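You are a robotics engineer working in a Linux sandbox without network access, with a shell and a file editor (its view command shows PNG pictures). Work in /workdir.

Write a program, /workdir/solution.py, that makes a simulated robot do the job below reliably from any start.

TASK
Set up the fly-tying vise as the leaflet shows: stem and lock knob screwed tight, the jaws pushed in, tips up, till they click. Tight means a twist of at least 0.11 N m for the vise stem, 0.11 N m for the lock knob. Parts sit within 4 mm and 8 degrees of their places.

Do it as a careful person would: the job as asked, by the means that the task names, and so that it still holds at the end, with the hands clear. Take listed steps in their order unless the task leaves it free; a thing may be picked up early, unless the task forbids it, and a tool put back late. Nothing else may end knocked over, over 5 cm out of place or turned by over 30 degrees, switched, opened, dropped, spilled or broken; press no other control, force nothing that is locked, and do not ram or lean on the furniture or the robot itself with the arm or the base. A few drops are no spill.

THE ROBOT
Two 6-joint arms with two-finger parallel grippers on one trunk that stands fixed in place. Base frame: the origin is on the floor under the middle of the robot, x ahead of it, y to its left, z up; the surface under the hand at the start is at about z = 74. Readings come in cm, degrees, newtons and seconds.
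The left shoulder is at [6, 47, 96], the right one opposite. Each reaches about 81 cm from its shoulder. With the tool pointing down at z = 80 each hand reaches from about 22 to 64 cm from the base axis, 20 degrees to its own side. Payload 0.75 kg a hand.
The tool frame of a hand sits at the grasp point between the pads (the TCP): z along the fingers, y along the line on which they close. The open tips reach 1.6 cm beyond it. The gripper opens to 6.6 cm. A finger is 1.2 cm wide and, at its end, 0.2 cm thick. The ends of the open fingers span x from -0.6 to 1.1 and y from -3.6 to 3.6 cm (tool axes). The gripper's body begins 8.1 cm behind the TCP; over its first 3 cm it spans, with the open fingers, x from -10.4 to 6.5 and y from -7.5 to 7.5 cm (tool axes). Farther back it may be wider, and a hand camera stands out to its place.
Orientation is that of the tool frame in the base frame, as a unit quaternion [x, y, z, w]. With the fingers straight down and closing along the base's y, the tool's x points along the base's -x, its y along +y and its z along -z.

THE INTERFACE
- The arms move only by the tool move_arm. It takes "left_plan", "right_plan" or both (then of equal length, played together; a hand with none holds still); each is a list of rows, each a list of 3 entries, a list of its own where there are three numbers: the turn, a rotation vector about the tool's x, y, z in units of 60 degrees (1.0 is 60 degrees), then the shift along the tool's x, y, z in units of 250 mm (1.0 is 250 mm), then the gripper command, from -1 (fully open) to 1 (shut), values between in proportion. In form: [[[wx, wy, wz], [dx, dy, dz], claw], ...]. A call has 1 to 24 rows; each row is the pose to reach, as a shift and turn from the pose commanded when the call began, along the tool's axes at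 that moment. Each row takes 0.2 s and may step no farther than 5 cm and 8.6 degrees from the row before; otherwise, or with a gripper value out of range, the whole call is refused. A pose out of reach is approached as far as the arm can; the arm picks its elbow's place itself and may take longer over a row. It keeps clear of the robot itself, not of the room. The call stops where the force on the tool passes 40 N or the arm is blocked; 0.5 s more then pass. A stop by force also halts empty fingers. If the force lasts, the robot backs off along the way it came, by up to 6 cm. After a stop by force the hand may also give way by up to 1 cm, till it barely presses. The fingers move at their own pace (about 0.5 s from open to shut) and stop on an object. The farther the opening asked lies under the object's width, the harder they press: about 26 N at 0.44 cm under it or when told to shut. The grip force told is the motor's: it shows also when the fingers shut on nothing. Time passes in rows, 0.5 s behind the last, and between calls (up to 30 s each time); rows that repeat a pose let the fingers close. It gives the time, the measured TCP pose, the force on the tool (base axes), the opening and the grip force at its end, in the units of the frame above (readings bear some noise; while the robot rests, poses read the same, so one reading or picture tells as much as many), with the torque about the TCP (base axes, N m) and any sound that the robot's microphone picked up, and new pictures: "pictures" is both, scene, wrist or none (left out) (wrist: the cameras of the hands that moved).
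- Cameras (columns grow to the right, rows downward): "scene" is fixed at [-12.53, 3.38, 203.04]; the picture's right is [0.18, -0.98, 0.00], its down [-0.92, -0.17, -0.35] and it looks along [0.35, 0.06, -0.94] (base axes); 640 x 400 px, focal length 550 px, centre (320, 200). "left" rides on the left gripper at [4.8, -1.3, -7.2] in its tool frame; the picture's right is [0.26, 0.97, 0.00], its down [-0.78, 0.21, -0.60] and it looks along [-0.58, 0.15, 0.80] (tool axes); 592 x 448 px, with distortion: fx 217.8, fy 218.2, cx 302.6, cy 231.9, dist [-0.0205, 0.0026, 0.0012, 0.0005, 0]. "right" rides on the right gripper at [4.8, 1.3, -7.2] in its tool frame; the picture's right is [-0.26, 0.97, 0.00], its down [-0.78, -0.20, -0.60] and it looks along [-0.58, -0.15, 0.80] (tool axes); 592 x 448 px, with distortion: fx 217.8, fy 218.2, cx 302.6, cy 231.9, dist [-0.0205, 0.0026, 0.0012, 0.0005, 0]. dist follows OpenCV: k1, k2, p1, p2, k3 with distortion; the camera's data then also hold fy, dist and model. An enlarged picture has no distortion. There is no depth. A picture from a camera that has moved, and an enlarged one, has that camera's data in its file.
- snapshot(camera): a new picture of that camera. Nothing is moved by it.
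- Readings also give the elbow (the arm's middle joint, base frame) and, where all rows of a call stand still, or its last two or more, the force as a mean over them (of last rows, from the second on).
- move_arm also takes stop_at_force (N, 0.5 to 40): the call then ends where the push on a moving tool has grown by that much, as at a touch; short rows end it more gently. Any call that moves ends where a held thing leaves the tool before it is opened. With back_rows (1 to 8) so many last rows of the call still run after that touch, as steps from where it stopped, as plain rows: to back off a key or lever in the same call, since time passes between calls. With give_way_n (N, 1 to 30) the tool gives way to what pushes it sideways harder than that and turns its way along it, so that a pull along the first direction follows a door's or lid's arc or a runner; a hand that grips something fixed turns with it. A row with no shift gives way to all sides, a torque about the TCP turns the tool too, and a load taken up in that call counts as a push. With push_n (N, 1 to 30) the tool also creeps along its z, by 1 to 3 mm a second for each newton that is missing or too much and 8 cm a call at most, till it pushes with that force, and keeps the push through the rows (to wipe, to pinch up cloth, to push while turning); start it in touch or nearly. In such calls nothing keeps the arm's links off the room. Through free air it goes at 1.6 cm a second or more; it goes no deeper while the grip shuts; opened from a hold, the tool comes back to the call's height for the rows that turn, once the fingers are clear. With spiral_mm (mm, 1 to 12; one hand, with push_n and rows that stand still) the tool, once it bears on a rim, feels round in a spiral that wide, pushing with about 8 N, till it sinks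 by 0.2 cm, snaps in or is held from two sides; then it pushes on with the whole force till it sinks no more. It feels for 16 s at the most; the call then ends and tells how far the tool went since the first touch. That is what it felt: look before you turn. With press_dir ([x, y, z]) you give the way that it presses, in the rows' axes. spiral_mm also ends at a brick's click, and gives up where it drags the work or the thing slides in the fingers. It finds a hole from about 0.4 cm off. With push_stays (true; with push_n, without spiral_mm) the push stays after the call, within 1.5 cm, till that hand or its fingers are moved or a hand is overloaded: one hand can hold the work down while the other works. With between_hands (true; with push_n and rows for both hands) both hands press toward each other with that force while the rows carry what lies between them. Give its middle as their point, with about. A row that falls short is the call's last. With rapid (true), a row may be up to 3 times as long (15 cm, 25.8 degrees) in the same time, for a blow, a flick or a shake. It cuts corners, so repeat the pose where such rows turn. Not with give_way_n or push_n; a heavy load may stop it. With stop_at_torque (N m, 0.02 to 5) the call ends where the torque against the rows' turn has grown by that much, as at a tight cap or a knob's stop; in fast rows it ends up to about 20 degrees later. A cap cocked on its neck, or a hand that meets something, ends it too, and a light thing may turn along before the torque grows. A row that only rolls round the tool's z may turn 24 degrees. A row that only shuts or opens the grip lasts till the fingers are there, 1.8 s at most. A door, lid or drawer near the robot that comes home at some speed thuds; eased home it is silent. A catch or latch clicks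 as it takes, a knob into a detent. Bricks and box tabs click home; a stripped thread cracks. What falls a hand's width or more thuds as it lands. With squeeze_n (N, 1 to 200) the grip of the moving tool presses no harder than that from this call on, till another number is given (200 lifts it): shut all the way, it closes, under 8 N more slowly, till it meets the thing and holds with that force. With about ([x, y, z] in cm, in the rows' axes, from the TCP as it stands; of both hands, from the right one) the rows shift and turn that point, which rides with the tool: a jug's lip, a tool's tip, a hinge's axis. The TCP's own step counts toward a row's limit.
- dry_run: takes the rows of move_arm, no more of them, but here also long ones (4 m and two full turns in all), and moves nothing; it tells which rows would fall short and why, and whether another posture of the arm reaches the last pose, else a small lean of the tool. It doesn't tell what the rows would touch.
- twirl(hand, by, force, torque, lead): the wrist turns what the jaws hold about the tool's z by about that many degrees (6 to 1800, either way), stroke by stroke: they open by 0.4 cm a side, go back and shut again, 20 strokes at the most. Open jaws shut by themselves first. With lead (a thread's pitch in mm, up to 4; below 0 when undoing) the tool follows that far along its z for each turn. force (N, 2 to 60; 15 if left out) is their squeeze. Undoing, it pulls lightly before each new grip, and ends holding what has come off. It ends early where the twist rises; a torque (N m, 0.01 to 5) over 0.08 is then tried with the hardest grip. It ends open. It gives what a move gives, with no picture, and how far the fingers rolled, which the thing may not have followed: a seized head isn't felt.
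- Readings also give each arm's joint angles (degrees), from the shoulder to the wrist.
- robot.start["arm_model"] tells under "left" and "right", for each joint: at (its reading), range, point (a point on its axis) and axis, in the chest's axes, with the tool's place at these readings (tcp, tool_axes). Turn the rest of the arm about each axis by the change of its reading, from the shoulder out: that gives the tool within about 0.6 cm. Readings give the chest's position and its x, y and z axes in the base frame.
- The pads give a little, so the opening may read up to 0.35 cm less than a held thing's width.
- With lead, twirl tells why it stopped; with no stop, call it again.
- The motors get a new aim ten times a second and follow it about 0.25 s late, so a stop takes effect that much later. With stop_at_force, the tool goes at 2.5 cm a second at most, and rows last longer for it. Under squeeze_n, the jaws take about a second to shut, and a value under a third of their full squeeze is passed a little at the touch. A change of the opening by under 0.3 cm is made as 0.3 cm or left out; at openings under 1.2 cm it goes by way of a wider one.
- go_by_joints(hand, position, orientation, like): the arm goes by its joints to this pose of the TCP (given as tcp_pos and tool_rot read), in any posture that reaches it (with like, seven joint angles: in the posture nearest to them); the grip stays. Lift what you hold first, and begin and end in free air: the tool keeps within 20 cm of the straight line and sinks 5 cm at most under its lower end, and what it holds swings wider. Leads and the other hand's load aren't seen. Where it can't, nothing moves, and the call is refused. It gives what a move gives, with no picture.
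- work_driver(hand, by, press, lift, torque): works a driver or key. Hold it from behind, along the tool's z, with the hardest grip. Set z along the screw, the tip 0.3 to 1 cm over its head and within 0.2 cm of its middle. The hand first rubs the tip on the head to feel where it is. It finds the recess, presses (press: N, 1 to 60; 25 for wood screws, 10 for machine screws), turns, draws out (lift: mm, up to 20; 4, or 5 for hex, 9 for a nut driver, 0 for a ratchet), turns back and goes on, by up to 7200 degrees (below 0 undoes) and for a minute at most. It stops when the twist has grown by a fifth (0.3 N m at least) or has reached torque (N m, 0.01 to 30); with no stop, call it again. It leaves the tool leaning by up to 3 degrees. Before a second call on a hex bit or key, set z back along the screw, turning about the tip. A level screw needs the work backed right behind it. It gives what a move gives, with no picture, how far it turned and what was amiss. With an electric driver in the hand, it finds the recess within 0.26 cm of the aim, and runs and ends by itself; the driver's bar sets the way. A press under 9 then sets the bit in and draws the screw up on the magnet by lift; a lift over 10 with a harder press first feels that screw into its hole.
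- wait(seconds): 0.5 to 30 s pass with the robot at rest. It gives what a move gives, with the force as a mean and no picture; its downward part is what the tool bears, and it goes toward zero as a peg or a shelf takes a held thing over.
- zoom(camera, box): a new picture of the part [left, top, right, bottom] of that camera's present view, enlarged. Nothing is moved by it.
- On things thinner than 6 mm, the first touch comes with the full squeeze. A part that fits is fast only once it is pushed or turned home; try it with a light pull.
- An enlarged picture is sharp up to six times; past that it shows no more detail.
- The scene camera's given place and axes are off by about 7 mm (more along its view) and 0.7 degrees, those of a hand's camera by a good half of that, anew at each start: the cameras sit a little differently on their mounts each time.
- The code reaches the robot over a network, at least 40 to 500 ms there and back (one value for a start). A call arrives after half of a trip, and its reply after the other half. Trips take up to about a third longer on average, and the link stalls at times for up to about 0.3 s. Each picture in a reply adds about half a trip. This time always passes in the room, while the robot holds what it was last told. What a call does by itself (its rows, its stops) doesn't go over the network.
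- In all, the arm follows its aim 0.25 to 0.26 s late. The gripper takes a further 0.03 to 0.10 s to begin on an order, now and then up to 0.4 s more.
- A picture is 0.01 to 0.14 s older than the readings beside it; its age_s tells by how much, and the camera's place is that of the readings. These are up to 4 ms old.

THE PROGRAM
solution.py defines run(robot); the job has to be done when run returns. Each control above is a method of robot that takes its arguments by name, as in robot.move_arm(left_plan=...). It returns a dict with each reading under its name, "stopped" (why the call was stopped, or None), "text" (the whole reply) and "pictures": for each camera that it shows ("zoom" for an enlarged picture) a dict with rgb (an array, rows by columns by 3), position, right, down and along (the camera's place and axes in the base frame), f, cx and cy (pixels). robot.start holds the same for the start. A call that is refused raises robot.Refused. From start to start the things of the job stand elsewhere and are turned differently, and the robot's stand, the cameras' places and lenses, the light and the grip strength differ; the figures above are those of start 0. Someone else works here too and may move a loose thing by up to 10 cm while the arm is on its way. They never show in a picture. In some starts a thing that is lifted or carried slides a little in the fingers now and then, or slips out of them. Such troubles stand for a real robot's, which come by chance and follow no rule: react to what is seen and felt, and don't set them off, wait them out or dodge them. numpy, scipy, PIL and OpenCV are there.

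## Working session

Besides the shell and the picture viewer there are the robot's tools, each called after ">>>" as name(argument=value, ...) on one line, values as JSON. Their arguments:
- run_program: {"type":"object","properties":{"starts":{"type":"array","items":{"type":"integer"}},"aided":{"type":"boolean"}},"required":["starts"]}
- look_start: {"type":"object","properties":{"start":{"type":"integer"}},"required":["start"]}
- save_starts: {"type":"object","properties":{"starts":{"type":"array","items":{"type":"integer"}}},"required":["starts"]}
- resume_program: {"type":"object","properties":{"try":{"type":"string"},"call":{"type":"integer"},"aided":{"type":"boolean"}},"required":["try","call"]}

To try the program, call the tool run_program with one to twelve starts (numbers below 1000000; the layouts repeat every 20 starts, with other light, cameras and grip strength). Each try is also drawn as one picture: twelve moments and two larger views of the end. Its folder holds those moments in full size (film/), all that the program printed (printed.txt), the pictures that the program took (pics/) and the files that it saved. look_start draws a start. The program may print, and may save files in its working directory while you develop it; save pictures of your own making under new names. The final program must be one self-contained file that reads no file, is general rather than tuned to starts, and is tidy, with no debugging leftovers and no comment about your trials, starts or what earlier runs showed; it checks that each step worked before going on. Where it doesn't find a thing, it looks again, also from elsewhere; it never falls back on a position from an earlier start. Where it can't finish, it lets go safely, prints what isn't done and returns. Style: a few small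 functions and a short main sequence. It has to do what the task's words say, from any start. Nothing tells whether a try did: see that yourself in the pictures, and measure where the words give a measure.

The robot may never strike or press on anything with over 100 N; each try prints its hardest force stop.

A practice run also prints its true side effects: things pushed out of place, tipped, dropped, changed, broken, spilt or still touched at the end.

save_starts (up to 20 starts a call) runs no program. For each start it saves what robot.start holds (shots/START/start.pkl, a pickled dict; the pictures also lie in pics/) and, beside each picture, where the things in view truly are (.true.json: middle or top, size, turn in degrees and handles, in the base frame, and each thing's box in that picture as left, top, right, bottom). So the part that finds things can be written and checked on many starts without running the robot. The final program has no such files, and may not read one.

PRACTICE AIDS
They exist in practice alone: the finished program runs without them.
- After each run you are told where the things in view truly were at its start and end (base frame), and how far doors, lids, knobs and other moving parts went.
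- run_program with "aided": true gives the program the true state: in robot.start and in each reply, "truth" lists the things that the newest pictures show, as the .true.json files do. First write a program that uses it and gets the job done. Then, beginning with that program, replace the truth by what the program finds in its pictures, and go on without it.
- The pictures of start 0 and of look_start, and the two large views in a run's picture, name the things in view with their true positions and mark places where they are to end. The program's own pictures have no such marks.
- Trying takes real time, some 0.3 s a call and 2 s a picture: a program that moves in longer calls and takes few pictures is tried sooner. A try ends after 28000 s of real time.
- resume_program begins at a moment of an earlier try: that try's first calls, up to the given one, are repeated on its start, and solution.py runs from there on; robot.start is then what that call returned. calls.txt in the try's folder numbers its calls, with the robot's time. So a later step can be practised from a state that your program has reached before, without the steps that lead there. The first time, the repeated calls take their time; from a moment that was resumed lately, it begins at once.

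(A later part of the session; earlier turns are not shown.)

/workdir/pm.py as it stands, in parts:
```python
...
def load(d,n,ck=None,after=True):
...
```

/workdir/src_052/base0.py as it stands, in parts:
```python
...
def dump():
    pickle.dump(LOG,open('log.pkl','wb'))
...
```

```bash
cd /workdir && cat src/job.py
```

```text
# ---------------------------------------------------------------- looking about

OUTLOOKS = {"left": [(38, 15), (53, 15), (55, 38), (39, 42)], "right": [(38, -18), (52, -15), (51, 4), (37, 0)]}


def nearer(arms, spot):
    return min(arms, key=lambda arm: norm(spot - shoulder(arm.side)))


def survey(arms, wanted, outlooks=None):
    """Has free hands photograph the table from above, from new places each time, until the wanted things are found."""
    world = arms[0].world
    rounds = [{side: np.add(spots, by) for side, spots in OUTLOOKS.items()} for by in ((0, 0), (-5, 6), (-4, -13))]
    for spots in [outlooks] * bool(outlooks) + rounds:
        pictures = []
        for arm in arms:
            for spot in spots.get(arm.side, ()):
                arm.other.park()
                if arm.face(np.r_[spot, TABLE_HEIGHT], 36):
                    pictures.append(arm.wide_picture())
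                    world.keep(pictures[-1], f"view {len(pictures)}")
        if world.knows("pedestal"):
            arms[-1].other.park()
            watch(arms[-1], apply(world.pose("pedestal"), 12 * Z), 32)
            pictures.append(arms[-1].wide_picture())
        gone = take_stock(world, pictures, wanted[-1] if world.knows("pedestal") else None)
        if all(map(world.knows, wanted)) and "pedestal" not in gone:
            return
    if missing := [name for name in wanted if not world.knows(name)]:
        raise Trouble("not found: " + ", ".join(missing))


def watch(arm, spot, distance=24, tilts=(70, 60, 80, 50, 40, 20)):
    """Has the free hand look at a spot from the side, across the other camera's line of sight."""
    world = arm.world
    sight = unit(spot - world.pose(arm.other.side + " camera")[:3, 3])
    ring, azimuths = spot + circle(1.6, 0, sides=6), heading(spot - shoulder(arm.side)) + np.arange(-60, 61, 15)
    others = world.obstacles([arm.side, "stem", "table"]).values()

    def dislike(eye):
        blockers = [(frame(-eye[:3]) @ pose, solids) for pose, solids in others]
        covered = hidden(np.vstack([spot, ring]) - eye[:3], blockers)
        return 1.5 * (unit(spot - eye[:3]) @ sight) ** 2 + 1.5 * covered[0] + covered[1:].mean()

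    return arm.face(spot, distance, tilts, azimuths, dislike)


def read_square(arm):
    """Looks closely at the stem's square to learn how it is turned."""
    world = arm.world
    top = apply(world.pose("stem"), 15.8 * Z)
    arm.other.park()
    watch(arm, top, 19, (50, 40, 60, 30, 15))
    arm.look("stem", at=top, margin=3)
    trials = [(0.45, world)]
    for yaw in range(-45, 45, 15):
        trial = world.fork()
        trial.value["stem"] = world.value["stem"] @ turn(Z, yaw)
        trial.loosen("stem", doubt(0.02, 0, 0.02, 6), own_axes=True)
        trials.append((trial.fit(arm.latest, "stem") or 1, trial))
    log('square', [(round(float(m), 2), round(wrap(heading(t.pose('stem')[:3, 0]), 90))) for m, t in trials], truth('stem'))  #dev
    world.__dict__ = min(trials, key=lambda trial: trial[0])[1].__dict__


def place_of(world, name, short=0.0):
    """Where a part is to be set, or that far short of it, turned about its axis no more than it has to be."""
    goal, pose = seat(world, name) @ frame(-PLACES[name][1] * short), world.pose(name)
    yaw = heading((inv(goal) @ aligning(pose[:3, 2], goal[:3, 2]) @ pose)[:3, 0])
    return goal @ turn(Z, yaw - wrap(yaw, PERIODS.get(name, 360)))


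def miss(world, name):
    """How far a part is off its place, along and about the axes of that place, in cm and degrees."""
    return offset(np.eye(4), inv(place_of(world, name)) @ world.pose(name)) * np.repeat([1, 180 / np.pi], 3)


def sunk(world, name):
    """How deep a part is in its seat, or minus one if it is beside it."""
    (_, way, run), off = PLACES[name], miss(world, name)[:3]
    depth = off @ way + run
    return depth if norm(np.cross(off, way)) < 0.3 + 0.03 * run + 0.3 * np.clip(depth - 0.5, 0, 1.5) else -1


# ---------------------------------------------------------------- taking and laying down

def unbury(world, name):
    """Raises a part that is thought to reach into the table."""
    depth = world.pose("table")[2, 3] - apply(world.pose(name), CORNERS[name])[:, 2].min()
    world.value[name] = shift(z=max(depth - 0.05, 0)) @ world.value[name]


def approach(arm, name, grasp):
    """Brings the open hand round a part, looking on the way."""
    world = arm.world
    arm.other.park()
    arm.open_for(handle_at(name, grasp).width)
    arm.travel(world.pose(name) @ grasp @ shift(z=-7))
    for back in 3, 0:
        was, seen, loose = world.pose(name), arm.look(name), world.parent[name] == "table"
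        if loose and norm((world.pose(name) - was)[:3, 3]) > 1.5 + back / 2:
            log('MOVED', name)  #dev
            raise Surprise
        if back and loose and name in PLACES and lies_otherwise(world, arm.latest, name):
            log('SURPRISE', name, err(np.eye(4), world.pose(name)), truth(name))  #dev
            raise Surprise
        if not seen and (loose or not arm.look("pedestal")):
            raise Trouble(f"cannot find the {name} where last seen")
        unbury(world, name)
        if room_among(world.obstacles([arm.side, name]), arm.side, [world.pose(name) @ grasp], hand_cloud(3), 0) < -0.6:
            raise Trouble(f"there is no room for the hand at the {name}")
        arm.slide(world.pose(name) @ grasp @ shift(z=-back))
    arm.settle(world.pose(name) @ grasp, 0.25)


def grip(arm, name, grasp):
    """Brings the hand round a part and shuts it."""
    approach(arm, name, grasp)
    arm.set_gap(0)
    arm.rest()
    log('grip', name, arm.gap, (inv(arm.pose) @ arm.world.pose(name))[:3, 3])  #dev
    if not arm.holds():
        raise Trouble(f"the grip on the {name} missed")


def centre_in_hand(arm, name, handle):
    """Takes it that a part which has just been gripped lies squarely between the fingers."""
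    pose = inv(arm.pose) @ arm.world.pose(name)
    held = pose @ handle.pose
    across = held[:3, :3] @ (held[1, :3] * (Y if handle.flat else X + Y))
    pose = frame(held[:3, 3] * (X + Z)) @ aligning(across, Y) @ frame(-held[:3, 3]) @ pose
    spread = np.r_[0.15, 0.07, 0.15, np.radians([1.2, 3, 1.2])]
    arm.world.put(name, arm.pose @ pose, spread, arm.side, (arm.pose @ held)[:3, 3])


def take(arms, name, goals, needed=0.0):
    """Grips a part with the hand that can best bring it to one of the goals. Gives that arm, or None."""
    world = arms[0].world
    unbury(world, name)
    ends = [world.pose(name) @ flip for flip in [np.eye(4), shift(z=6.5) @ UPSIDE_DOWN][:1 + (name == "sleeve")]]
    plans = [(*choose(arm, name, pose, *goals, needed), arm, pose) for arm in arms for pose in ends]
    _, grasp, _, arm, pose = min(plans, key=lambda plan: plan[0])
    if grasp is None:
        return None
    log('plan', name, arm.side, '%.2f' % min(p[0] for p in plans), grasp[:3, 3], 'tilt %.0f' % (angle(-grasp[:3, 2], Z) * np.sign(-grasp[2, 0])))  #dev
    if pose is not ends[0]:
        world.put(name, pose, doubt(0.4, 3), world.parent[name])
    grip(arm, name, grasp)
    centre_in_hand(arm, name, handle_at(name, grasp))
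    return arm


def find_in_hand(arm, name):
    """Looks how a part lies in the hand. Unless it is clearly where it was, both cameras seek where it has slid to."""
    world, held = arm.world, arm.world.value[name]
    if not arm.holds():
        raise Trouble(f"the hand has lost the {name}")
    if not arm.look(name) or distance(held, world.value[name]) > 0.7 or (world.fork().fit(arm.latest, name) or 1) > 0.33:
        middle = apply(world.pose(name), CORNERS[name].mean(0))
        watch(arm.other, middle, 28)
        arm.other.look(at=middle, margin=5 + SIZES[name] / 2)
        discover(world, [arm.wide_picture(), arm.other.latest], name, [trials_in_hand], 0.05)


def fetch(arms, name):
    """Takes up a part for the vise; if no hand can bring it there at once, it is first laid down more handily."""
    world = arms[0].world
    if name == "stem":
        read_square(nearer(arms, world.pose(name)[:3, 3]))
    arm = direct = take(arms, name, goals_for(world, name))
    if not direct:
        places = spare_places(arms, name)
        arm = take(arms, name, places) or take(arms, name, places, -0.35)
    if not arm:
        raise Trouble(f"there is no way to take the {name}")
    arm.slide(shift(z=3) @ arm.pose)
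    arm.look(name)
    if not direct:
        lay_aside(arm, name, places)


def hand_for(arm, name, goal):
    """The tool pose that brings a held part to a goal."""
    return goal @ inv(arm.world.value[name])


def let_go(arm, name, parent, spread):
    world = arm.world
    world.attach(name, parent)
    arm.open_for(arm.width)
    arm.rest()
    world.loosen(name, spread)
    arm.slide(arm.pose @ shift(z=-6))


def lay_aside(arm, name, places):
    """Lays a held part down in one of some spare places."""
    for lift in 0, 0.5, 1.2, 2.5:
        goal = choose(arm, name, None, shift(z=lift) @ places[0], *places[1:])[2]
        if goal is not None:
            break
    else:
        raise Trouble(f"there is no place to lay the {name} down")
    log('aside', name, err(np.eye(4), goal))  #dev
    arm.other.travel(PARKED)
    arm.travel(hand_for(arm, name, shift(z=3) @ goal))
    arm.look(name)
    arm.slide(hand_for(arm, name, shift(z=-0.3) @ goal), 4)
    let_go(arm, name, "table", doubt(0.2, 4, 0.2 + lift / 2, 4))
    if not arm.look(name):
        raise Trouble(f"cannot find the {name} where laid down")


def draw_near(arm):
    """Slides the pedestal towards the arm if the hand could not stand upright over the top of the stem."""
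    world, start = arm.world, arm.world.pose("pedestal")
    out = (start[:3, 3] - shoulder(arm.side)) * [1, 1, 0]
    if norm(out) < FARTHEST:
        return
    pull = unit(out) * (FARTHEST - 0.7) - out
    grasp = choose(arm, "pedestal", start, *between(start, frame(pull) @ start))[1]
    if grasp is None:
        raise Trouble("the pedestal is out of reach")
    grip(arm, "pedestal", grasp)
    begin = aim = arm.pose
    for _ in range(3):
        left = (pull - offset(begin, arm.pose)[:3]) * [1, 1, 0]
        if norm(left) > 0.4:
            arm.slide(frame(left) @ aim, 4, aim)
            aim = frame(left) @ aim
    arm.slide(arm.pose, 4, aim)
    moved = offset(begin, arm.pose)[:3] * [1, 1, 0]
    arm.open_for(arm.width)
    arm.rest()
    world.put("pedestal", frame(moved) @ world.pose("pedestal"), doubt(0.3, 0, 0, 8))
    arm.slide(arm.pose @ shift(z=-7))
    if not arm.look("pedestal"):
        raise Trouble("the pedestal is not where it was drawn")
    log('pulled', pull, moved, true_rel())  #dev


# ---------------------------------------------------------------- setting parts on the vise

def inspect(arm, name):
    """Both cameras look closely at where a held part meets the vise. Gives which of the two were seen."""
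    world = arm.world
    for looker in arm, arm.other:
        world.loosen(looker.side, doubt(0.08, 0.1))
    world.loosen(name, doubt(0.04, 0.3))
    world.loosen("pedestal", doubt(0.08, 0, 0, 0.5))
    return set.union(*[looker.look(name, MATES[name], at=world.pose(name)[:3, 3], margin=4)
                       for looker in (arm, arm.other)])


def mate(arm, name):
    """Pecks with a held part at the mouth of its seat until it has gone in."""
    world, (trim, cast), (_, way, run) = arm.world, np.zeros((2, 3)), PLACES[name]
    level = int(way[2] == 0)
    enough = 0.25 if level else min(0.6 * run, 0.45)

    def goal(depth, lift=0.0):
        aside = frame(place_of(world, name)[:3, :3] @ (trim + cast) + lift * Z)
        return hand_for(arm, name, aside @ place_of(world, name, run - depth))

    def push(depths, lifts, shakes, newtons):
        forces = np.outer(newtons * (0.5 if level else 1), place_of(world, name)[:3, :3] @ way)
        arm.creep(list(map(goal, depths, lifts)), shakes, forces)
        inspect(arm, name)
        log('peck', name, miss(world, name), 'sunk %.2f' % sunk(world, name), 'trim', trim, LAST[arm.side + '_contact_force'], true_rel(name))  #dev
        return sunk(world, name)

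    for pecks in range(8):
        arm.slide(goal(-0.9), 5)
        if name not in inspect(arm, name):
            raise Trouble(f"cannot see the {name} in the hand")
        log('backed', name, miss(world, name), arm.force)  #dev
        if pecks and sunk(world, name) > (-0.1 if name in THREADS else enough):
            # It no longer comes away, so it has caught in its seat.
            return arm.ease()
        arm.settle(goal(-0.9), 0.6)
        depth = push(np.minimum(np.arange(14) * 0.15 - 1, 0.25), np.zeros(14),
                     np.r_[np.linspace(2.6, 0.7, 6), 0, [1.2] * 6, 0], np.clip(np.arange(14) * 1.5 - 12, 0, 4))
        if -0.5 < depth < enough:
            lifts = level * np.array([1, 2, 3, 2, 1, 0, -1, -2, -1, 0, 0]) * 0.12 * -np.sign(miss(world, name)[2])
            depth = push([0.3] * 11, lifts, [2] * 10 + [0], np.linspace(4, 7, 11))
        if depth > enough:
            return
        # If it was seen to be right over the mouth and still stayed out, the sight is doubted and the aim cast about.
        off = miss(world, name)[:3] * (way == 0) - cast
        trim -= 0.35 * np.clip(off, -0.6, 0.6)
        cast = 0.3 * np.roll([np.cos(2.4 * pecks), np.sin(2.4 * pecks), 0], level) * (pecks > 1 and norm(off) < 0.25)
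        world.loosen(name, 0.5 * STRAYS["hand"] * cast.any())
    raise Trouble(f"cannot get the {name} in")


def wiggle(arm, name, goal):
    """Frees a part that has caught on a shoulder of the stem, by turning it to and fro under a light push."""
    arm.creep([arm.pose] * 2, np.zeros(2))
    inspect(arm, name)
    here = shift(z=(arm.world.pose(name) - goal)[2, 3]) @ goal
    yaws = np.r_[0, 0, 3, 6, 2, -2, -6, -3, 2, 5, 0, -4, 0, 0]
    arm.creep([hand_for(arm, name, here @ turn(Z, yaw)) for yaw in yaws], np.r_[np.full(13, 2.2), 0],
              np.outer(np.minimum(np.arange(14), 6), -Z))
    log('wiggle', name, miss(arm.world, name), arm.force, true_rel(name))  #dev


def guide(arm, name, goal):
    """Takes a held part down the stem to a goal, slowly past the shoulders, with a slight shake."""
    world, catches = arm.world, 0
    while catches < 4:
        start, stride = world.pose(name), 0.9 if sunk(world, name) < 3.6 else 7
        drop = (start - goal)[2, 3]
        end = shift(z=max(drop - stride, 0)) @ goal
        shares = np.r_[np.linspace(0, 1, min(int(distance(start, end) / 0.4) + 3, 22)), 1, 1]
        arm.creep([hand_for(arm, name, nudge(start, s * offset(start, end))) for s in shares],
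                  np.r_[np.full(len(shares) - 1, 1.2), 0])
        log('guide', name, miss(world, name), arm.force)  #dev
        if drop < stride:
            return
        if (start - world.pose(name))[2, 3] < 0.3 * stride:
            catches += 1
            wiggle(arm, name, goal)
    raise Trouble(f"the {name} catches on the stem")


def amiss(world, name, slack=1.0):
    off = miss(world, name)
    return off[2] > 0.3 * slack or abs(off[5]) > SWIVELS.get(name, 6) * slack
< truncated lines 328-391 >
... 0, -3):
        if arm.force @ inward < -4:
            press(newtons)
    arm.open_for(arm.width)
    holder.creep([poses[holder]] * 4, np.zeros(4), -6 * Z)
    let_go(holder, "sleeve", "pedestal", doubt(0.02, 0.5, 0.1, 4))
    let_go(arm, "jaws", "pedestal", doubt(0.2, 2))
    world.loosen("pedestal", doubt(0.3, 0, 0, 3))
    # Pushing at the jaws can undo the stem. Turning the knob once more will bring both threads up tight.
    world.fastened.discard("knob")
    if "jaws" not in world.fastened:
        raise Trouble("the jaws do not click")


def carry(arm, name):
    """Brings a held part before its seat, and anew if it has slid. Gives how far short of its place the hand gets."""
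    world, (_, way, run) = arm.world, PLACES[name]
    for _ in range(4):
        held, goal = world.value[name], choose(arm, name, None, *goals_for(world, name))[2]
        if goal is None:
            break
        short = round(-way @ (inv(seat(world, name)) @ goal)[:3, 3], 1)
        arm.other.park()
        arm.travel(hand_for(arm, name, goal @ frame(way * (short - run - 2.5))))
        find_in_hand(arm, name)
        if name == "stem":
            read_square(arm.other)
        if distance(held, world.value[name]) < 1.5:
            return short
    raise Trouble(f"the hand has a bad hold on the {name}")


def set_in(arm, name):
    """Carries a held part to the vise and sets it on."""
    world, short, names = arm.world, carry(arm, name), dict.fromkeys([name, MATES[name], "pedestal"])
    watch(arm.other, place_of(world, name, PLACES[name][2] + 0.4)[:3, 3])
    if not {name, MATES[name]} <= arm.other.look(*names) | arm.look(*names):
        raise Trouble(f"the {name} and the {MATES[name]} are not both seen")
    mate(arm, name)
    checkpoint([arm, arm.other][::-HANDED[arm.side]], name + '_in')  #dev
    if name in THREADS:
        world.turned[name] = 0
        arm.rest()
        arm.slide(arm.pose)
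        let_go(arm, name, "pedestal", doubt(0.05, 1, 0.1, 4))
    elif name == "jaws":
        click(arm)
    else:
        lay(arm, name, short)


# ---------------------------------------------------------------- screwing

# For each threaded part: the heights of the hand and of the tight part over the table, its width, lead and travel,
# and the number of small steps by which it is turned on once it resists.
THREADS = {"stem": (19.0, 1.8, 0.8, 0.125, 0.5, 5), "knob": (20.85, 18.55, 2.38, 0.1, 0.6, 12)}
# The twist to tighten to, and how far from its shoulder a hand can still stand upright over the stem.
TIGHT, FARTHEST = 0.17, 55.2


def straddle(arm, name):
    """Brings the open hand down over a threaded part that sits in its place. Gives the pose to turn it in."""
    world, (height, _, width, *_), guide_part = arm.world, THREADS[name], "head" if name == "knob" else name

    def spot(below=0):
        return apply(world.pose(guide_part), (height - below - world.value[guide_part][2, 3]) * Z)

    def grasp():
        options = spun(frame(spot()) @ pointing(heading(world.pose(guide_part)[:3, 0]), 0), range(0, 360, 90))
        return options[np.abs(arm.joints_for(options)[:, 5]).argmin()]

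    arm.travel(PARKED)
    if name == "stem" and world.turned[name]:
        read_square(arm.other)
    watch(arm.other, spot(1))
    if name not in arm.other.look(*dict.fromkeys([name, guide_part]), at=spot(1), margin=3):
        raise Trouble(f"the {name} has not stayed in its seat")
    arm.other.park()
    arm.open_for(width)
    arm.travel(grasp() @ shift(z=-3.5))
    for back in 2, 0:
        arm.look(guide_part, "pedestal", at=spot(2), margin=5)
        arm.settle(grasp() @ shift(z=-back))
    log('straddle', err(grasp(), arm.pose), miss(world, name), true_rel(name))  #dev
    return grasp()


def square_yaw(arm):
    """How far the square that the hand is tightening has yet to turn to face along the pedestal."""
    return wrap(heading((inv(arm.world.pose("pedestal")) @ arm.pose)[:3, 1]) + 3, 90)


def regrip(arm, grasp, squeeze, way=1):
    """Lets go of a threaded part, turns the hand back against the way it works by whole quarters, and grips again."""
    arm.open_for(arm.width)
    arm.relax()
    arm.roll(-way * ((way * HANDED[arm.side] * arm.aim[5] + 125) // 90 * 90))
    arm.settle(grasp @ turn(Z, heading((inv(grasp) @ arm.pose)[:3, 0])), 0.25)
    arm.relax()
    arm.set_gap(0, squeeze)


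def turn_on(arm, name, grasp, degrees):
    """Turns a gripped part as far as asked or as the wrist allows, and gives the twist felt.

    The grasp is kept over the part by where the shut fingers have drawn the hand before and after the turn."""
    def recentre():
        grasp[:3, 3] = apply(arm.pose, np.clip((inv(arm.pose) @ grasp)[:3, 3], [-0.25, 0, -9], [0.25, 0, 9]))

    if not -0.35 < arm.gap - arm.width < 0.25:
        raise Trouble(f"the grip on the {name} has slipped")
    recentre()
    degrees = np.clip(degrees, *np.array([-165, 165]) - HANDED[arm.side] * arm.aim[5])
    arm.world.turned[name] += degrees
    twist = arm.roll(degrees)
    recentre()
    log('turn %.0f twist %.2f lag %.1f gap %.2f z %.2f' % (arm.world.turned[name], twist, (arm.aim - arm.joints)[5], arm.gap, arm.pose[2, 3]), grasp[:3, 3], (inv(arm.pose) @ grasp)[:1, 3], truth(name), truth('pedestal'))  #dev
    return twist


def run_down(arm, name, grasp):
    """Spins a part down its thread in a light grip, which slips if the part comes tight early."""
    world, (*_, lead, travel, _) = arm.world, THREADS[name]
    with contextlib.suppress(Trouble):
        while (free := 360 * travel / lead - 70 - world.turned[name]) > 10:
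            regrip(arm, grasp, 9)
            turn_on(arm, name, grasp, free)


def tighten(arm, name, grasp):
    """Turns a part home, in the end with a firm grip and in short steps, until the twist is well over what is asked."""
    arm.relax()
    idle, twists = np.median([arm.roll(degrees) for degrees in (-30, 10, 10, 10)][1:]), np.zeros(1)
    log('idle %.2f' % idle)  #dev
    run_down(arm, name, grasp)
    for steps in range(170):
        if not steps or HANDED[arm.side] * arm.aim[5] > 150:
            regrip(arm, grasp, 200)
        stride = 2.5 if steps < 3 else 14 if twists[-1] < 0.07 else 4
        twists = np.r_[twists, turn_on(arm, name, grasp, stride) - idle]
        if twists[-2:].mean() > TIGHT or twists[-1] > TIGHT + 0.05 or twists[-THREADS[name][-1]:].min() > 0.1:
            arm.open_for(arm.width)
            return arm.rest()
    raise Trouble(f"the {name} does not come tight")


def unscrew(arm, grasp):
    """Turns the stem right out of its thread, to where a new start brings its square to face along the pedestal."""
    turned = arm.world.turned
    turned["stem"] = 17 * 90 + (17 - square_yaw(arm)) % 90
    while turned["stem"] > 0:
        regrip(arm, grasp, 200, -1)
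        turn_on(arm, "stem", grasp, -turned["stem"])
    arm.open_for(arm.width)
    arm.rest()
    arm.slide(shift(z=3) @ arm.pose)
    arm.world.put("stem", seat(arm.world, "stem") @ turn(Z, square_yaw(arm)), doubt(0.02, 0.3, 0.1, 3), "pedestal")


def screw(arm, name, spare_tries=2):
    """Screws a part tight; the stem anew if it ends up askew. A part that came tight early has to be seen to be down."""
    world, (height, home, _, lead, travel, *_) = arm.world, THREADS[name]
    grasp = straddle(arm, name)
    tighten(arm, name, grasp)
    early = world.turned[name] < 330 * travel / lead
    pose = world.pose("pedestal") @ shift(z=home) @ turn(Z, square_yaw(arm))
    log('hand yaw %.1f' % square_yaw(arm))  #dev
    world.put(name, pose, doubt(0.02, 0.1, 0.3 if early else 0.03, 4), "pedestal")
    if name == "knob":
        world.value["stem"] = turn(Z, -DRAG) @ world.value["stem"]
        for part in ["head"] + ["jaws"] * ("jaws" in world.fastened):
            world.put(part, seat(world, part), doubt(0.03, 0.3, 0.05, 4), "pedestal")
    world.loosen("pedestal", doubt(0.3, 0, 0, 3))
    arm.slide(shift(z=3) @ arm.pose)
    arm.look("pedestal", "stem")
    log('fresh yaw %.1f' % square_yaw(arm), true_rel('stem'))  #dev
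    if name == "stem" and spare_tries and not -3 < square_yaw(arm) < 8:
        log('UNSCREW %.1f' % square_yaw(arm))  #dev
        unscrew(arm, grasp)
        return screw(arm, name, spare_tries - 1)
    arm.travel(PARKED)
    top = apply(world.pose("pedestal"), (height - 1) * Z)
    watch(arm.other, top)
    arm.other.look("pedestal", "stem")
    seen = arm.other.look(name, at=top, margin=3)
    log('tight', name, early, seen, rel(world, name), true_rel(*dict.fromkeys([name, 'stem', 'jaws', 'dish', 'cradle'])))  #dev
    if not early or seen and world.value[name][2, 3] < home + 0.3:
        world.fastened.add(name)


# ---------------------------------------------------------------- the job

def free_hands(arms, name, keep=False):
    """Backs both hands away and lets go of a held part safely. If it is off the vise and may be kept, gives its arm."""
    world = arms[0].world
    for arm in arms:
        arm.ease()
    for arm in sorted(arms, key=lambda arm: world.parent.get(name) == arm.side):
        if world.parent.get(name) != arm.side or not arm.holds():
            if arm.clearance(arm.joints[None]) < 2.5:
                arm.set_gap(max(arm.gap + 0.8, arm.width + SPREAD))
                arm.slide(arm.pose @ shift(z=-5))
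        elif sunk(world, name) > 0.3:
            let_go(arm, name, "pedestal", STRAYS["pedestal"])
        else:
            arm.slide(frame(world.pose("pedestal")[:3, :3] @ PLACES[name][1] * -3) @ arm.pose)
            find_in_hand(arm, name)
            if keep:
                return arm
            lay_aside(arm, name, spare_places(arms, name))
    return None


def examine(arms, *names):
    """Looks from above and aslant, if need be from several places, how parts sit on the vise. Tells whether all do."""
    world = arms[0].world
    for (above, aslant), spot in (arms, [3, -3, 12]), (arms[::-1], [2, 0, 12]), (arms, [-2, 3, 12]):
        middle = apply(world.pose("pedestal"), spot)
        aslant.park()
        above.face(middle, 31)
        watch(aslant, middle, 31, (42, 50, 34, 60))
        world.loosen("pedestal", doubt(0.2, 0, 0, 2))
        seen = ["pedestal" in arm.look("pedestal", "stem", at=middle, margin=13) for arm in arms]
        if any(seen) and all([discover(world, [arm.latest for arm in arms], name, [trials_on_vise]) for name in names]):
            return True
    return False


def recover(arms, name, keep):
    """After some trouble, frees the hands and finds out anew where the part and the things round it are."""
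    world, outlooks = arms[0].world, None
    if holder := free_hands(arms, name, keep):
        return survey([holder.other], ["pedestal"], {holder.other.side: []})
    off_table = world.knows(name) and world.knows(HOSTS[name]) and world.parent[name] != "table"
    if off_table and norm(miss(world, name)[:2]) < 4:
        world.attach(name, "pedestal")
        if name in world.fastened or examine(arms, name):
            return
    if world.knows(name):
        spot = world.pose(name)[:3, 3]
        outlooks = {nearer(arms, spot).side: [spot[:2] + [0, 5], spot[:2] - [0, 5]]}
    world.parent.pop(name, None)
    survey(arms, ["pedestal", name], outlooks)


def advance(arms, name):
    """Takes the next step for a part, by where it is now. Tells whether it is done."""
    world, where = arms[0].world, arms[0].world.parent[name]
    if where == "pedestal" and (name in world.fastened or name not in (*THREADS, "jaws") and not amiss(world, name)):
        return True
    if where == "table":
        with contextlib.suppress(Surprise):
            if name == "stem":
                draw_near(arms[0])
            fetch(arms, name)
    elif where in HANDED:
        set_in(arms[where == "right"], name)
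    elif name in THREADS:
        screw(arms[0], name)
    else:
        arm = take(arms, name, between(world.pose(name), place_of(world, name)))
        if not arm:
            raise Trouble(f"the {name} cannot be reached to set it right")
        if name == "jaws":
            click(arm)
        else:
            lay(arm, name)
    return False


def install(arms, name):
    """Works on a part until it is done, and goes on after troubles."""
    world, troubles = arms[0].world, []
    world.placed.discard(name)
    for _ in range(30):
        try:
            if troubles[-1:] == [True] or not all(map(world.knows, ("pedestal", name))):
                recover(arms, name, keep=not any(troubles[-3:-1]))
            troubles.append(False)
            checkpoint(arms, '%s_%d' % (name, len(troubles)))  #dev
            if advance(arms, name):
                if name == "head":
                    seated = seat(world, name) @ turn(Z, miss(world, name)[5])
                    world.put(name, seated, doubt(0.03, 0.3, 0.05, 2), "pedestal")
                return world.placed.add(name)
        except Trouble:
            log('TROUBLE', sys.exc_info()[1]); print('TROUBLE', sys.exc_info()[1])  #dev
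            troubles.append(True)
            if sum(troubles) > 8:
                raise
    raise Trouble(f"cannot get the {name} to stay in place")


def review(arms):
    """Looks whether the parts that turn freely on the stem still point the right way, and sets them right."""
    world, given_up = arms[0].world, []
    for _ in range(5):
        try:
            seen = examine(arms, *SWIVELS)
        except Trouble:
            log('TROUBLE', sys.exc_info()[1]); print('TROUBLE', sys.exc_info()[1])  #dev
            free_hands(arms, "cradle")
            continue
        log('review', seen, [miss(arms[0].world, name) for name in SWIVELS], true_rel(*SWIVELS))  #dev
        wrong = [name for name in SWIVELS if world.knows(name) and amiss(world, name)] + list({"jaws"} - world.fastened)
        if seen and not wrong:
            return
        if seen and set(wrong) <= set(given_up):
            break
        for name in sorted(set(wrong) - set(given_up)):
            try:
                install(arms, name)
            except Trouble:
                given_up.append(name)
                free_hands(arms, name)
    raise Trouble("the dish and the cradle are not seen to point the right way")


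def run(robot):
    world = World()
    arms = [Arm(robot, world, side) for side in HANDED]
    arms[0].other, arms[1].other = arms[::-1]
    with contextlib.suppress(Trouble):
        survey(arms, list(RESTS))
    to_do = [*PLACES, "knob"]
    try:
        while to_do:
            install(arms, to_do[0])
            to_do.pop(0)
        review(arms)
    except Trouble as trouble:
        undone = ", ".join(dict.fromkeys(to_do)) or "setting the dish and the cradle straight"
        print(f"Stopped: {trouble}. Not done: {undone}.")
        with contextlib.suppress(Trouble):
            free_hands(arms, (to_do or ["cradle"])[0])
    for arm in arms:
        with contextlib.suppress(Trouble):
            arm.park()
    log('END', true_rel(*PLACES))  #dev
```

```bash
cd /workdir && cat runs/052_start*/calls.txt | sed -E 's/^[0-9]+ [0-9.]+ s //' | sort | uniq -c | sort -rn | head; for d in runs/052_start*; do echo "$d $(tail -1 $d/calls.txt) pics: $(ls $d/pics/*.png | wc -l) film: $(ls $d/film | wc -l)"; done; ls runs/052_start236/film; ls runs/052_start236/pics | head -8; python3 -c "
import json,glob
f=sorted(glob.glob('runs/052_start236/pics/*.json'))[10]
print(f, json.load(open(f)))"
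```

```text
   5365 move_arm
   1796 zoom
runs/052_start224 553 955.8 s move_arm pics: 161 film: 12
runs/052_start225 582 1195.3 s move_arm pics: 155 film: 12
runs/052_start226 687 1192.9 s move_arm pics: 183 film: 12
runs/052_start227 500 967.0 s move_arm pics: 136 film: 12
runs/052_start228 520 937.0 s move_arm pics: 144 film: 12
runs/052_start229 637 1118.5 s move_arm pics: 151 film: 12
runs/052_start230 495 985.4 s move_arm pics: 134 film: 12
runs/052_start231 609 997.5 s move_arm pics: 168 film: 12
runs/052_start235 694 1317.4 s move_arm pics: 157 film: 12
runs/052_start236 858 1642.2 s move_arm pics: 161 film: 12
runs/052_start237 513 906.0 s move_arm pics: 139 film: 12
runs/052_start240 513 1044.1 s move_arm pics: 143 film: 12
00_0s.png
01_69s.png
02_106s.png
03_171s.png
04_269s.png
05_371s.png
06_572s.png
07_745s.png
08_918s.png
09_1136s.png
10_1330s.png
11_1642s.png
000_left.json
000_left.png
000_right.json
000_right.png
000_scene.json
000_scene.png
003_zoom.json
003_zoom.png
runs/052_start236/pics/021_zoom.json {'position': [28.26, -12.36, 106.96], 'right': [-0.715, 0.6965, 0.0604], 'down': [0.4703, 0.4154, 0.7786], 'along': [0.5172, 0.5852, -0.6247], 'f': 310.2, 'cx': 338.8, 'cy': 344.8, 'age_s': 0.042}
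```

View /workdir/runs/052_start236/film.png

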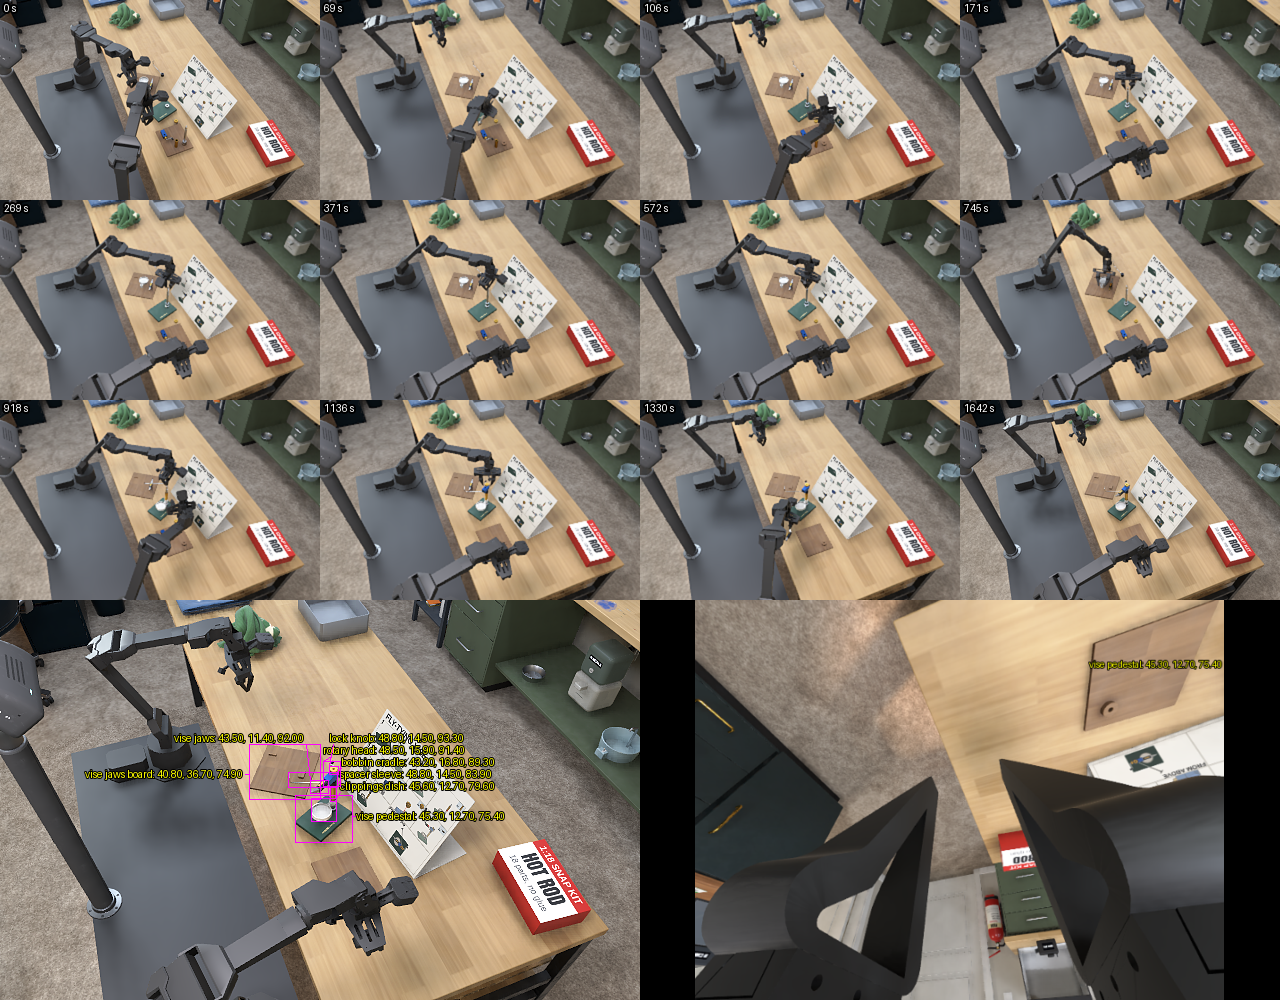

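```bash
cd /workdir && grep -n -A12 "def wide_picture" src/arm.py; python3 - <<'E'
import json,glob,os,collections
for d in sorted(glob.glob('runs/052_start*')):
    t={int(l.split()[0]):float(l.split()[1]) for l in open(d+'/calls.txt') if l.strip()}
    fs=sorted(glob.glob(d+'/pics/*_zoom.json'))
    js=[(int(os.path.basename(f)[:3]),json.load(open(f))) for f in fs]
    f0=js[0][1]['f']
    print(d[-3:],f0,[(n,int(t[n])) for n,j in js if abs(j['f']-f0)<f0*0.035 and abs(j['cx']-js[0][1]['cx'])<25 and abs(j['cy']-js[0][1]['cy'])<25 and t[n]>30])
E
```

```text
280:    def wide_picture(self):
281-        return self.picture(apply(self.pose, block((-1.5, 6), (-5, 5), (0, 1.6))))
282-
283-    def look(self, *names, at=None, margin=1.5):
284-        """Takes a picture of some things, or of a spot, and fits what shows. Gives those of the things that fitted."""
285-        world = self.world
286-        spots = np.vstack([apply(world.pose(name), CORNERS[name]) for name in names]) if at is None else at[None]
287-        picture = self.picture((spots[:, None] + margin * np.vstack([np.eye(3), -np.eye(3)])).reshape(-1, 3))
288-        fitted = {name for k, name in enumerate(names) if world.track(picture, name, names[:k])}
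289-        for other in RESTS if at is None else ():
290-            if world.knows(other) and other not in (*names, "leaflet"):
291-                world.fit(picture, other, 0.3)
292-        return fitted
224 326.2 []
225 327.0 [(495, 1010), (497, 1015)]
226 321.1 [(25, 48), (27, 50), (30, 56), (32, 57), (350, 602), (466, 843), (471, 856), (473, 859), (482, 873), (484, 875), (492, 889), (494, 890)]
227 322.7 [(456, 885), (458, 889)]
228 323.7 [(455, 820), (457, 823)]
229 325.3 [(592, 1042)]
230 298.3 []
231 320.2 [(511, 828), (515, 833)]
235 322.8 [(486, 941), (645, 1229), (648, 1233)]
236 321.1 []
237 322.0 [(163, 296), (219, 399), (221, 403)]
240 323.6 [(72, 151)]
```

```bash
cd /workdir && python3 - <<'E'
import json,glob,os
import numpy as np
from PIL import Image, ImageDraw
out={}
for d in sorted(glob.glob('runs/052_start*')):
    t={int(l.split()[0]):float(l.split()[1]) for l in open(d+'/calls.txt') if l.strip()}
    fs=sorted(glob.glob(d+'/pics/*_zoom.json'))
    js=[(int(os.path.basename(f)[:3]),json.load(open(f))) for f in fs]
    key=lambda j:np.array([j['f'],j['cx'],j['cy']])
    ref=[key(j) for n,j in js[:8]]
    # keys seen at least twice among the first eight
    ref=[r for r in ref if sum(np.abs(r-q).max()<6 for q in ref)>1]
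    w=[(n,int(t[n])) for n,j in js[8:] if any(np.abs(key(j)-r).max()<6 for r in ref)]
    print(d[-3:],w)
    out[d]=w
json.dump(out,open('/tmp/wide052.json','w'))
E
```

```text
224 [(212, 375)]
225 [(262, 557), (264, 560), (268, 568)]
226 [(25, 48), (27, 50), (30, 56), (32, 57), (36, 61), (38, 64), (40, 73), (43, 77), (45, 80), (295, 512), (297, 522), (299, 525), (471, 856), (473, 859), (476, 862), (482, 873), (484, 875), (487, 878), (492, 889), (494, 890), (498, 896)]
227 [(26, 60), (29, 66), (31, 68), (34, 71), (38, 78), (40, 85), (43, 95), (45, 98), (48, 102)]
228 [(168, 306), (248, 461)]
229 [(417, 752), (419, 756), (421, 761), (592, 1042)]
230 []
231 [(351, 584), (353, 591), (355, 595)]
235 [(486, 941)]
236 [(732, 1414), (735, 1419), (738, 1423), (804, 1541), (806, 1544), (808, 1548)]
237 [(163, 296), (219, 399), (221, 403), (225, 412)]
240 [(26, 58), (29, 64), (31, 67), (34, 70), (38, 76), (40, 84), (43, 94), (45, 98), (48, 102)]
```

```bash
cd /workdir && python3 - <<'E'
import json,glob,os
from PIL import Image, ImageDraw
sel=[(224,[212]),(226,[295,297,471,473,482,492]),(228,[168,248]),(229,[417,419,592]),(231,[351,353]),(235,[486]),(236,[732,735,804,806]),(237,[163,219,221]),(227,[29]),(240,[29])]
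tiles=[]
for s,ns in sel:
    for n in ns:
        im=Image.open(f'runs/052_start{s}/pics/{n:03d}_zoom.png').convert('RGB'); im.thumbnail((330,330))
        t=Image.new('RGB',(330,330)); t.paste(im,(0,0)); ImageDraw.Draw(t).text((4,4),f'{s}:{n}',fill=(255,0,0)); tiles.append(t)
W=6
sheet=Image.new('RGB',(330*W,330*((len(tiles)+W-1)//W)))
for i,t in enumerate(tiles): sheet.paste(t,(330*(i%W),330*(i//W)))
sheet.save('/tmp/wide052.png'); print(sheet.size)
E
```

```text
(1980, 1320)
```

View /tmp/wide052.png

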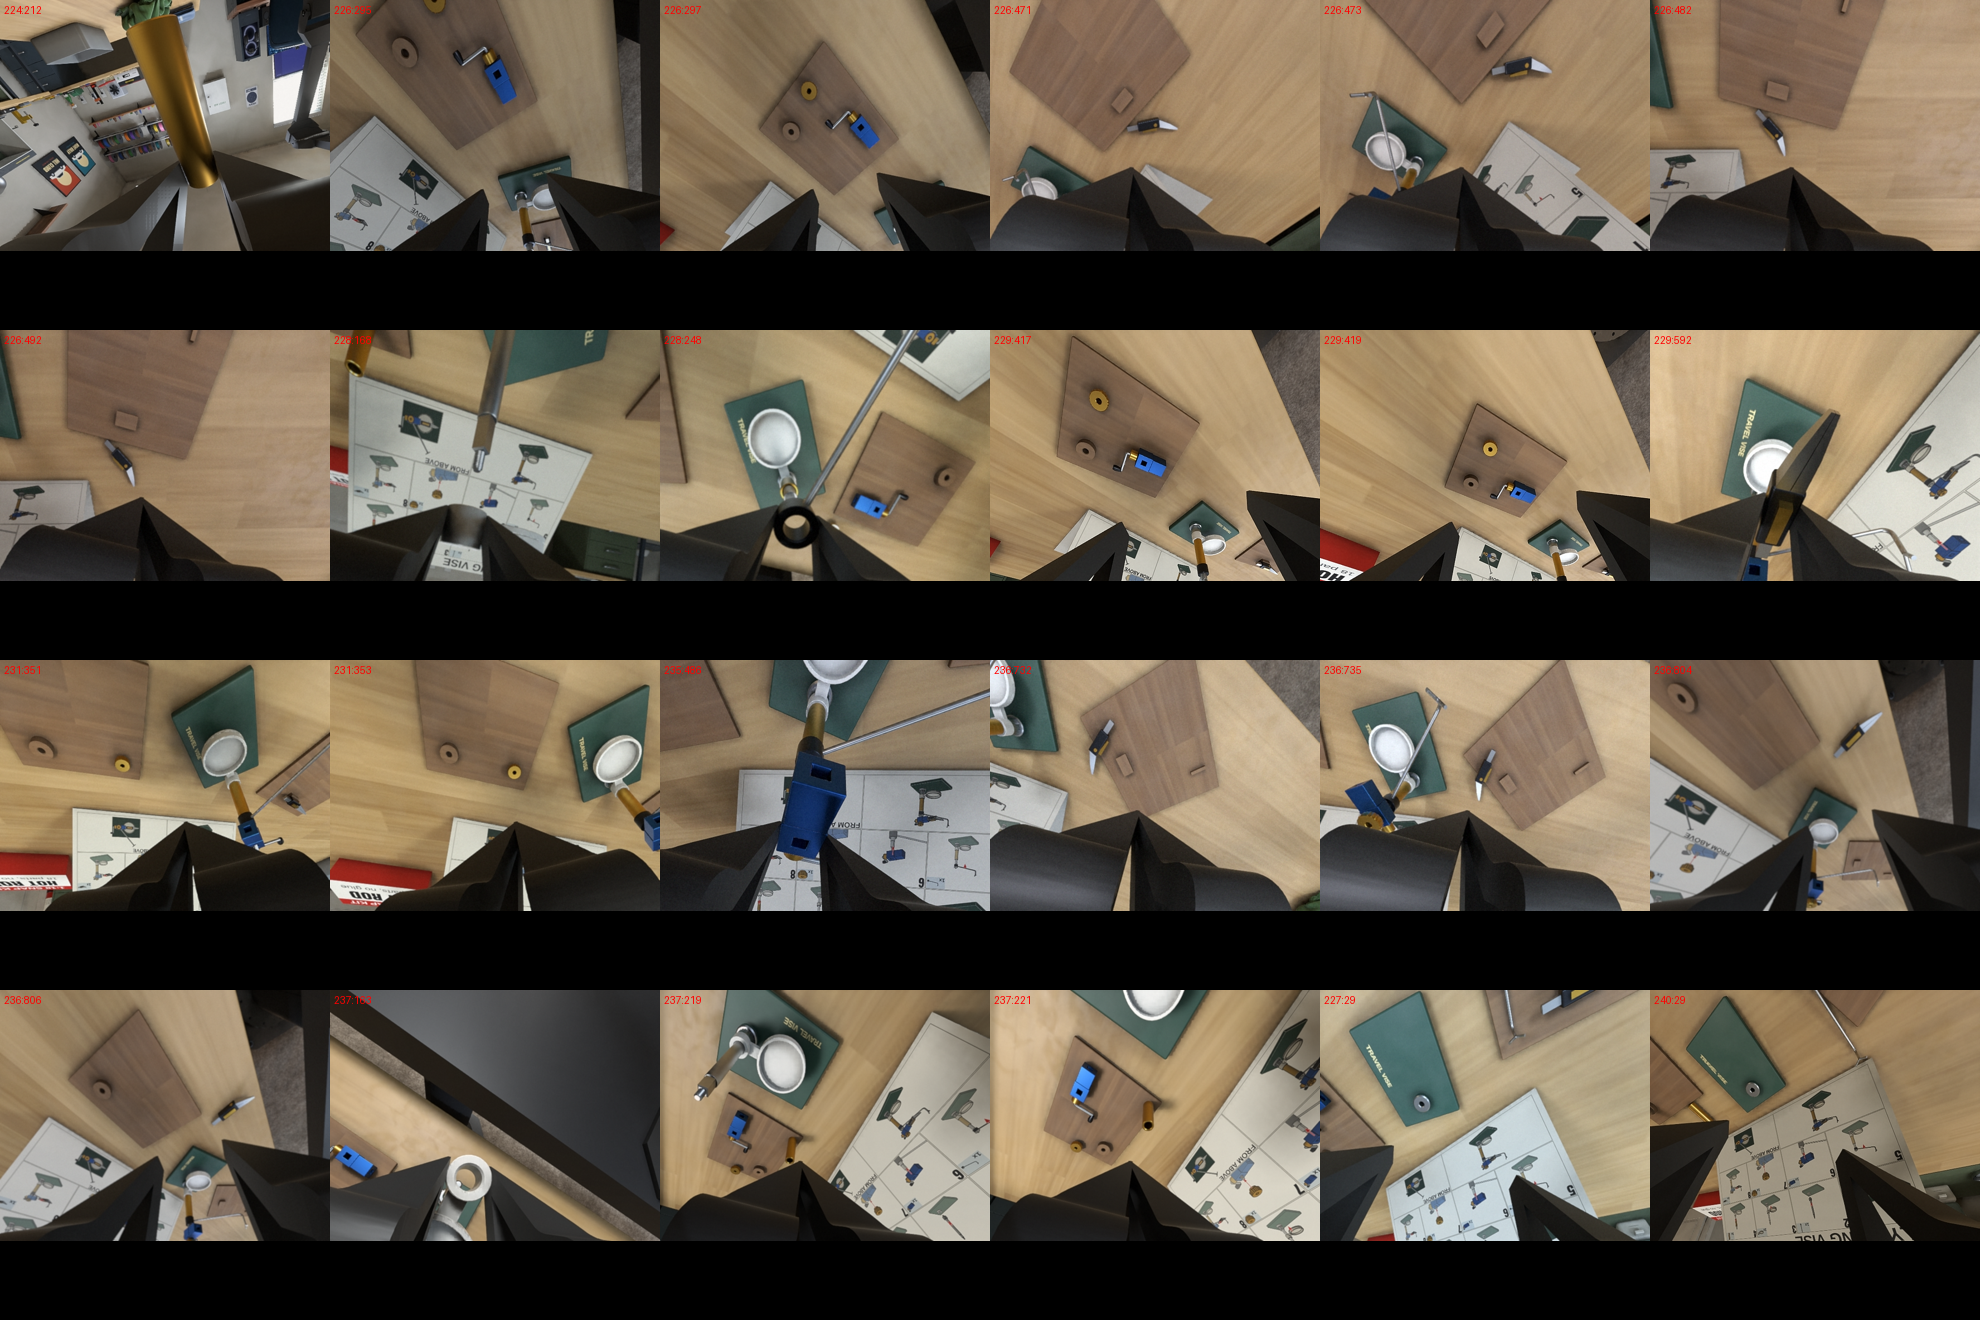

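```bash
cd /workdir && python3 - <<'E'
import glob,os
from PIL import Image, ImageDraw
tiles=[]
for s,n0 in (226,471),(236,732),(236,804):
    ns=sorted(int(os.path.basename(f)[:3]) for f in glob.glob(f'runs/052_start{s}/pics/*_zoom.png'))
    i=ns.index(n0)
    for n in ns[i-5:i+1]:
        im=Image.open(f'runs/052_start{s}/pics/{n:03d}_zoom.png').convert('RGB'); im.thumbnail((320,320))
        t=Image.new('RGB',(320,320)); t.paste(im,(0,0)); ImageDraw.Draw(t).text((4,4),f'{s}:{n}',fill=(255,0,0)); tiles.append(t)
sheet=Image.new('RGB',(320*6,320*3))
for i,t in enumerate(tiles): sheet.paste(t,(320*(i%6),320*(i//6)))
sheet.save('/tmp/jaws052.png')
E
cmp solution.py solution_052.py && echo unchanged
```

```text
unchanged
```

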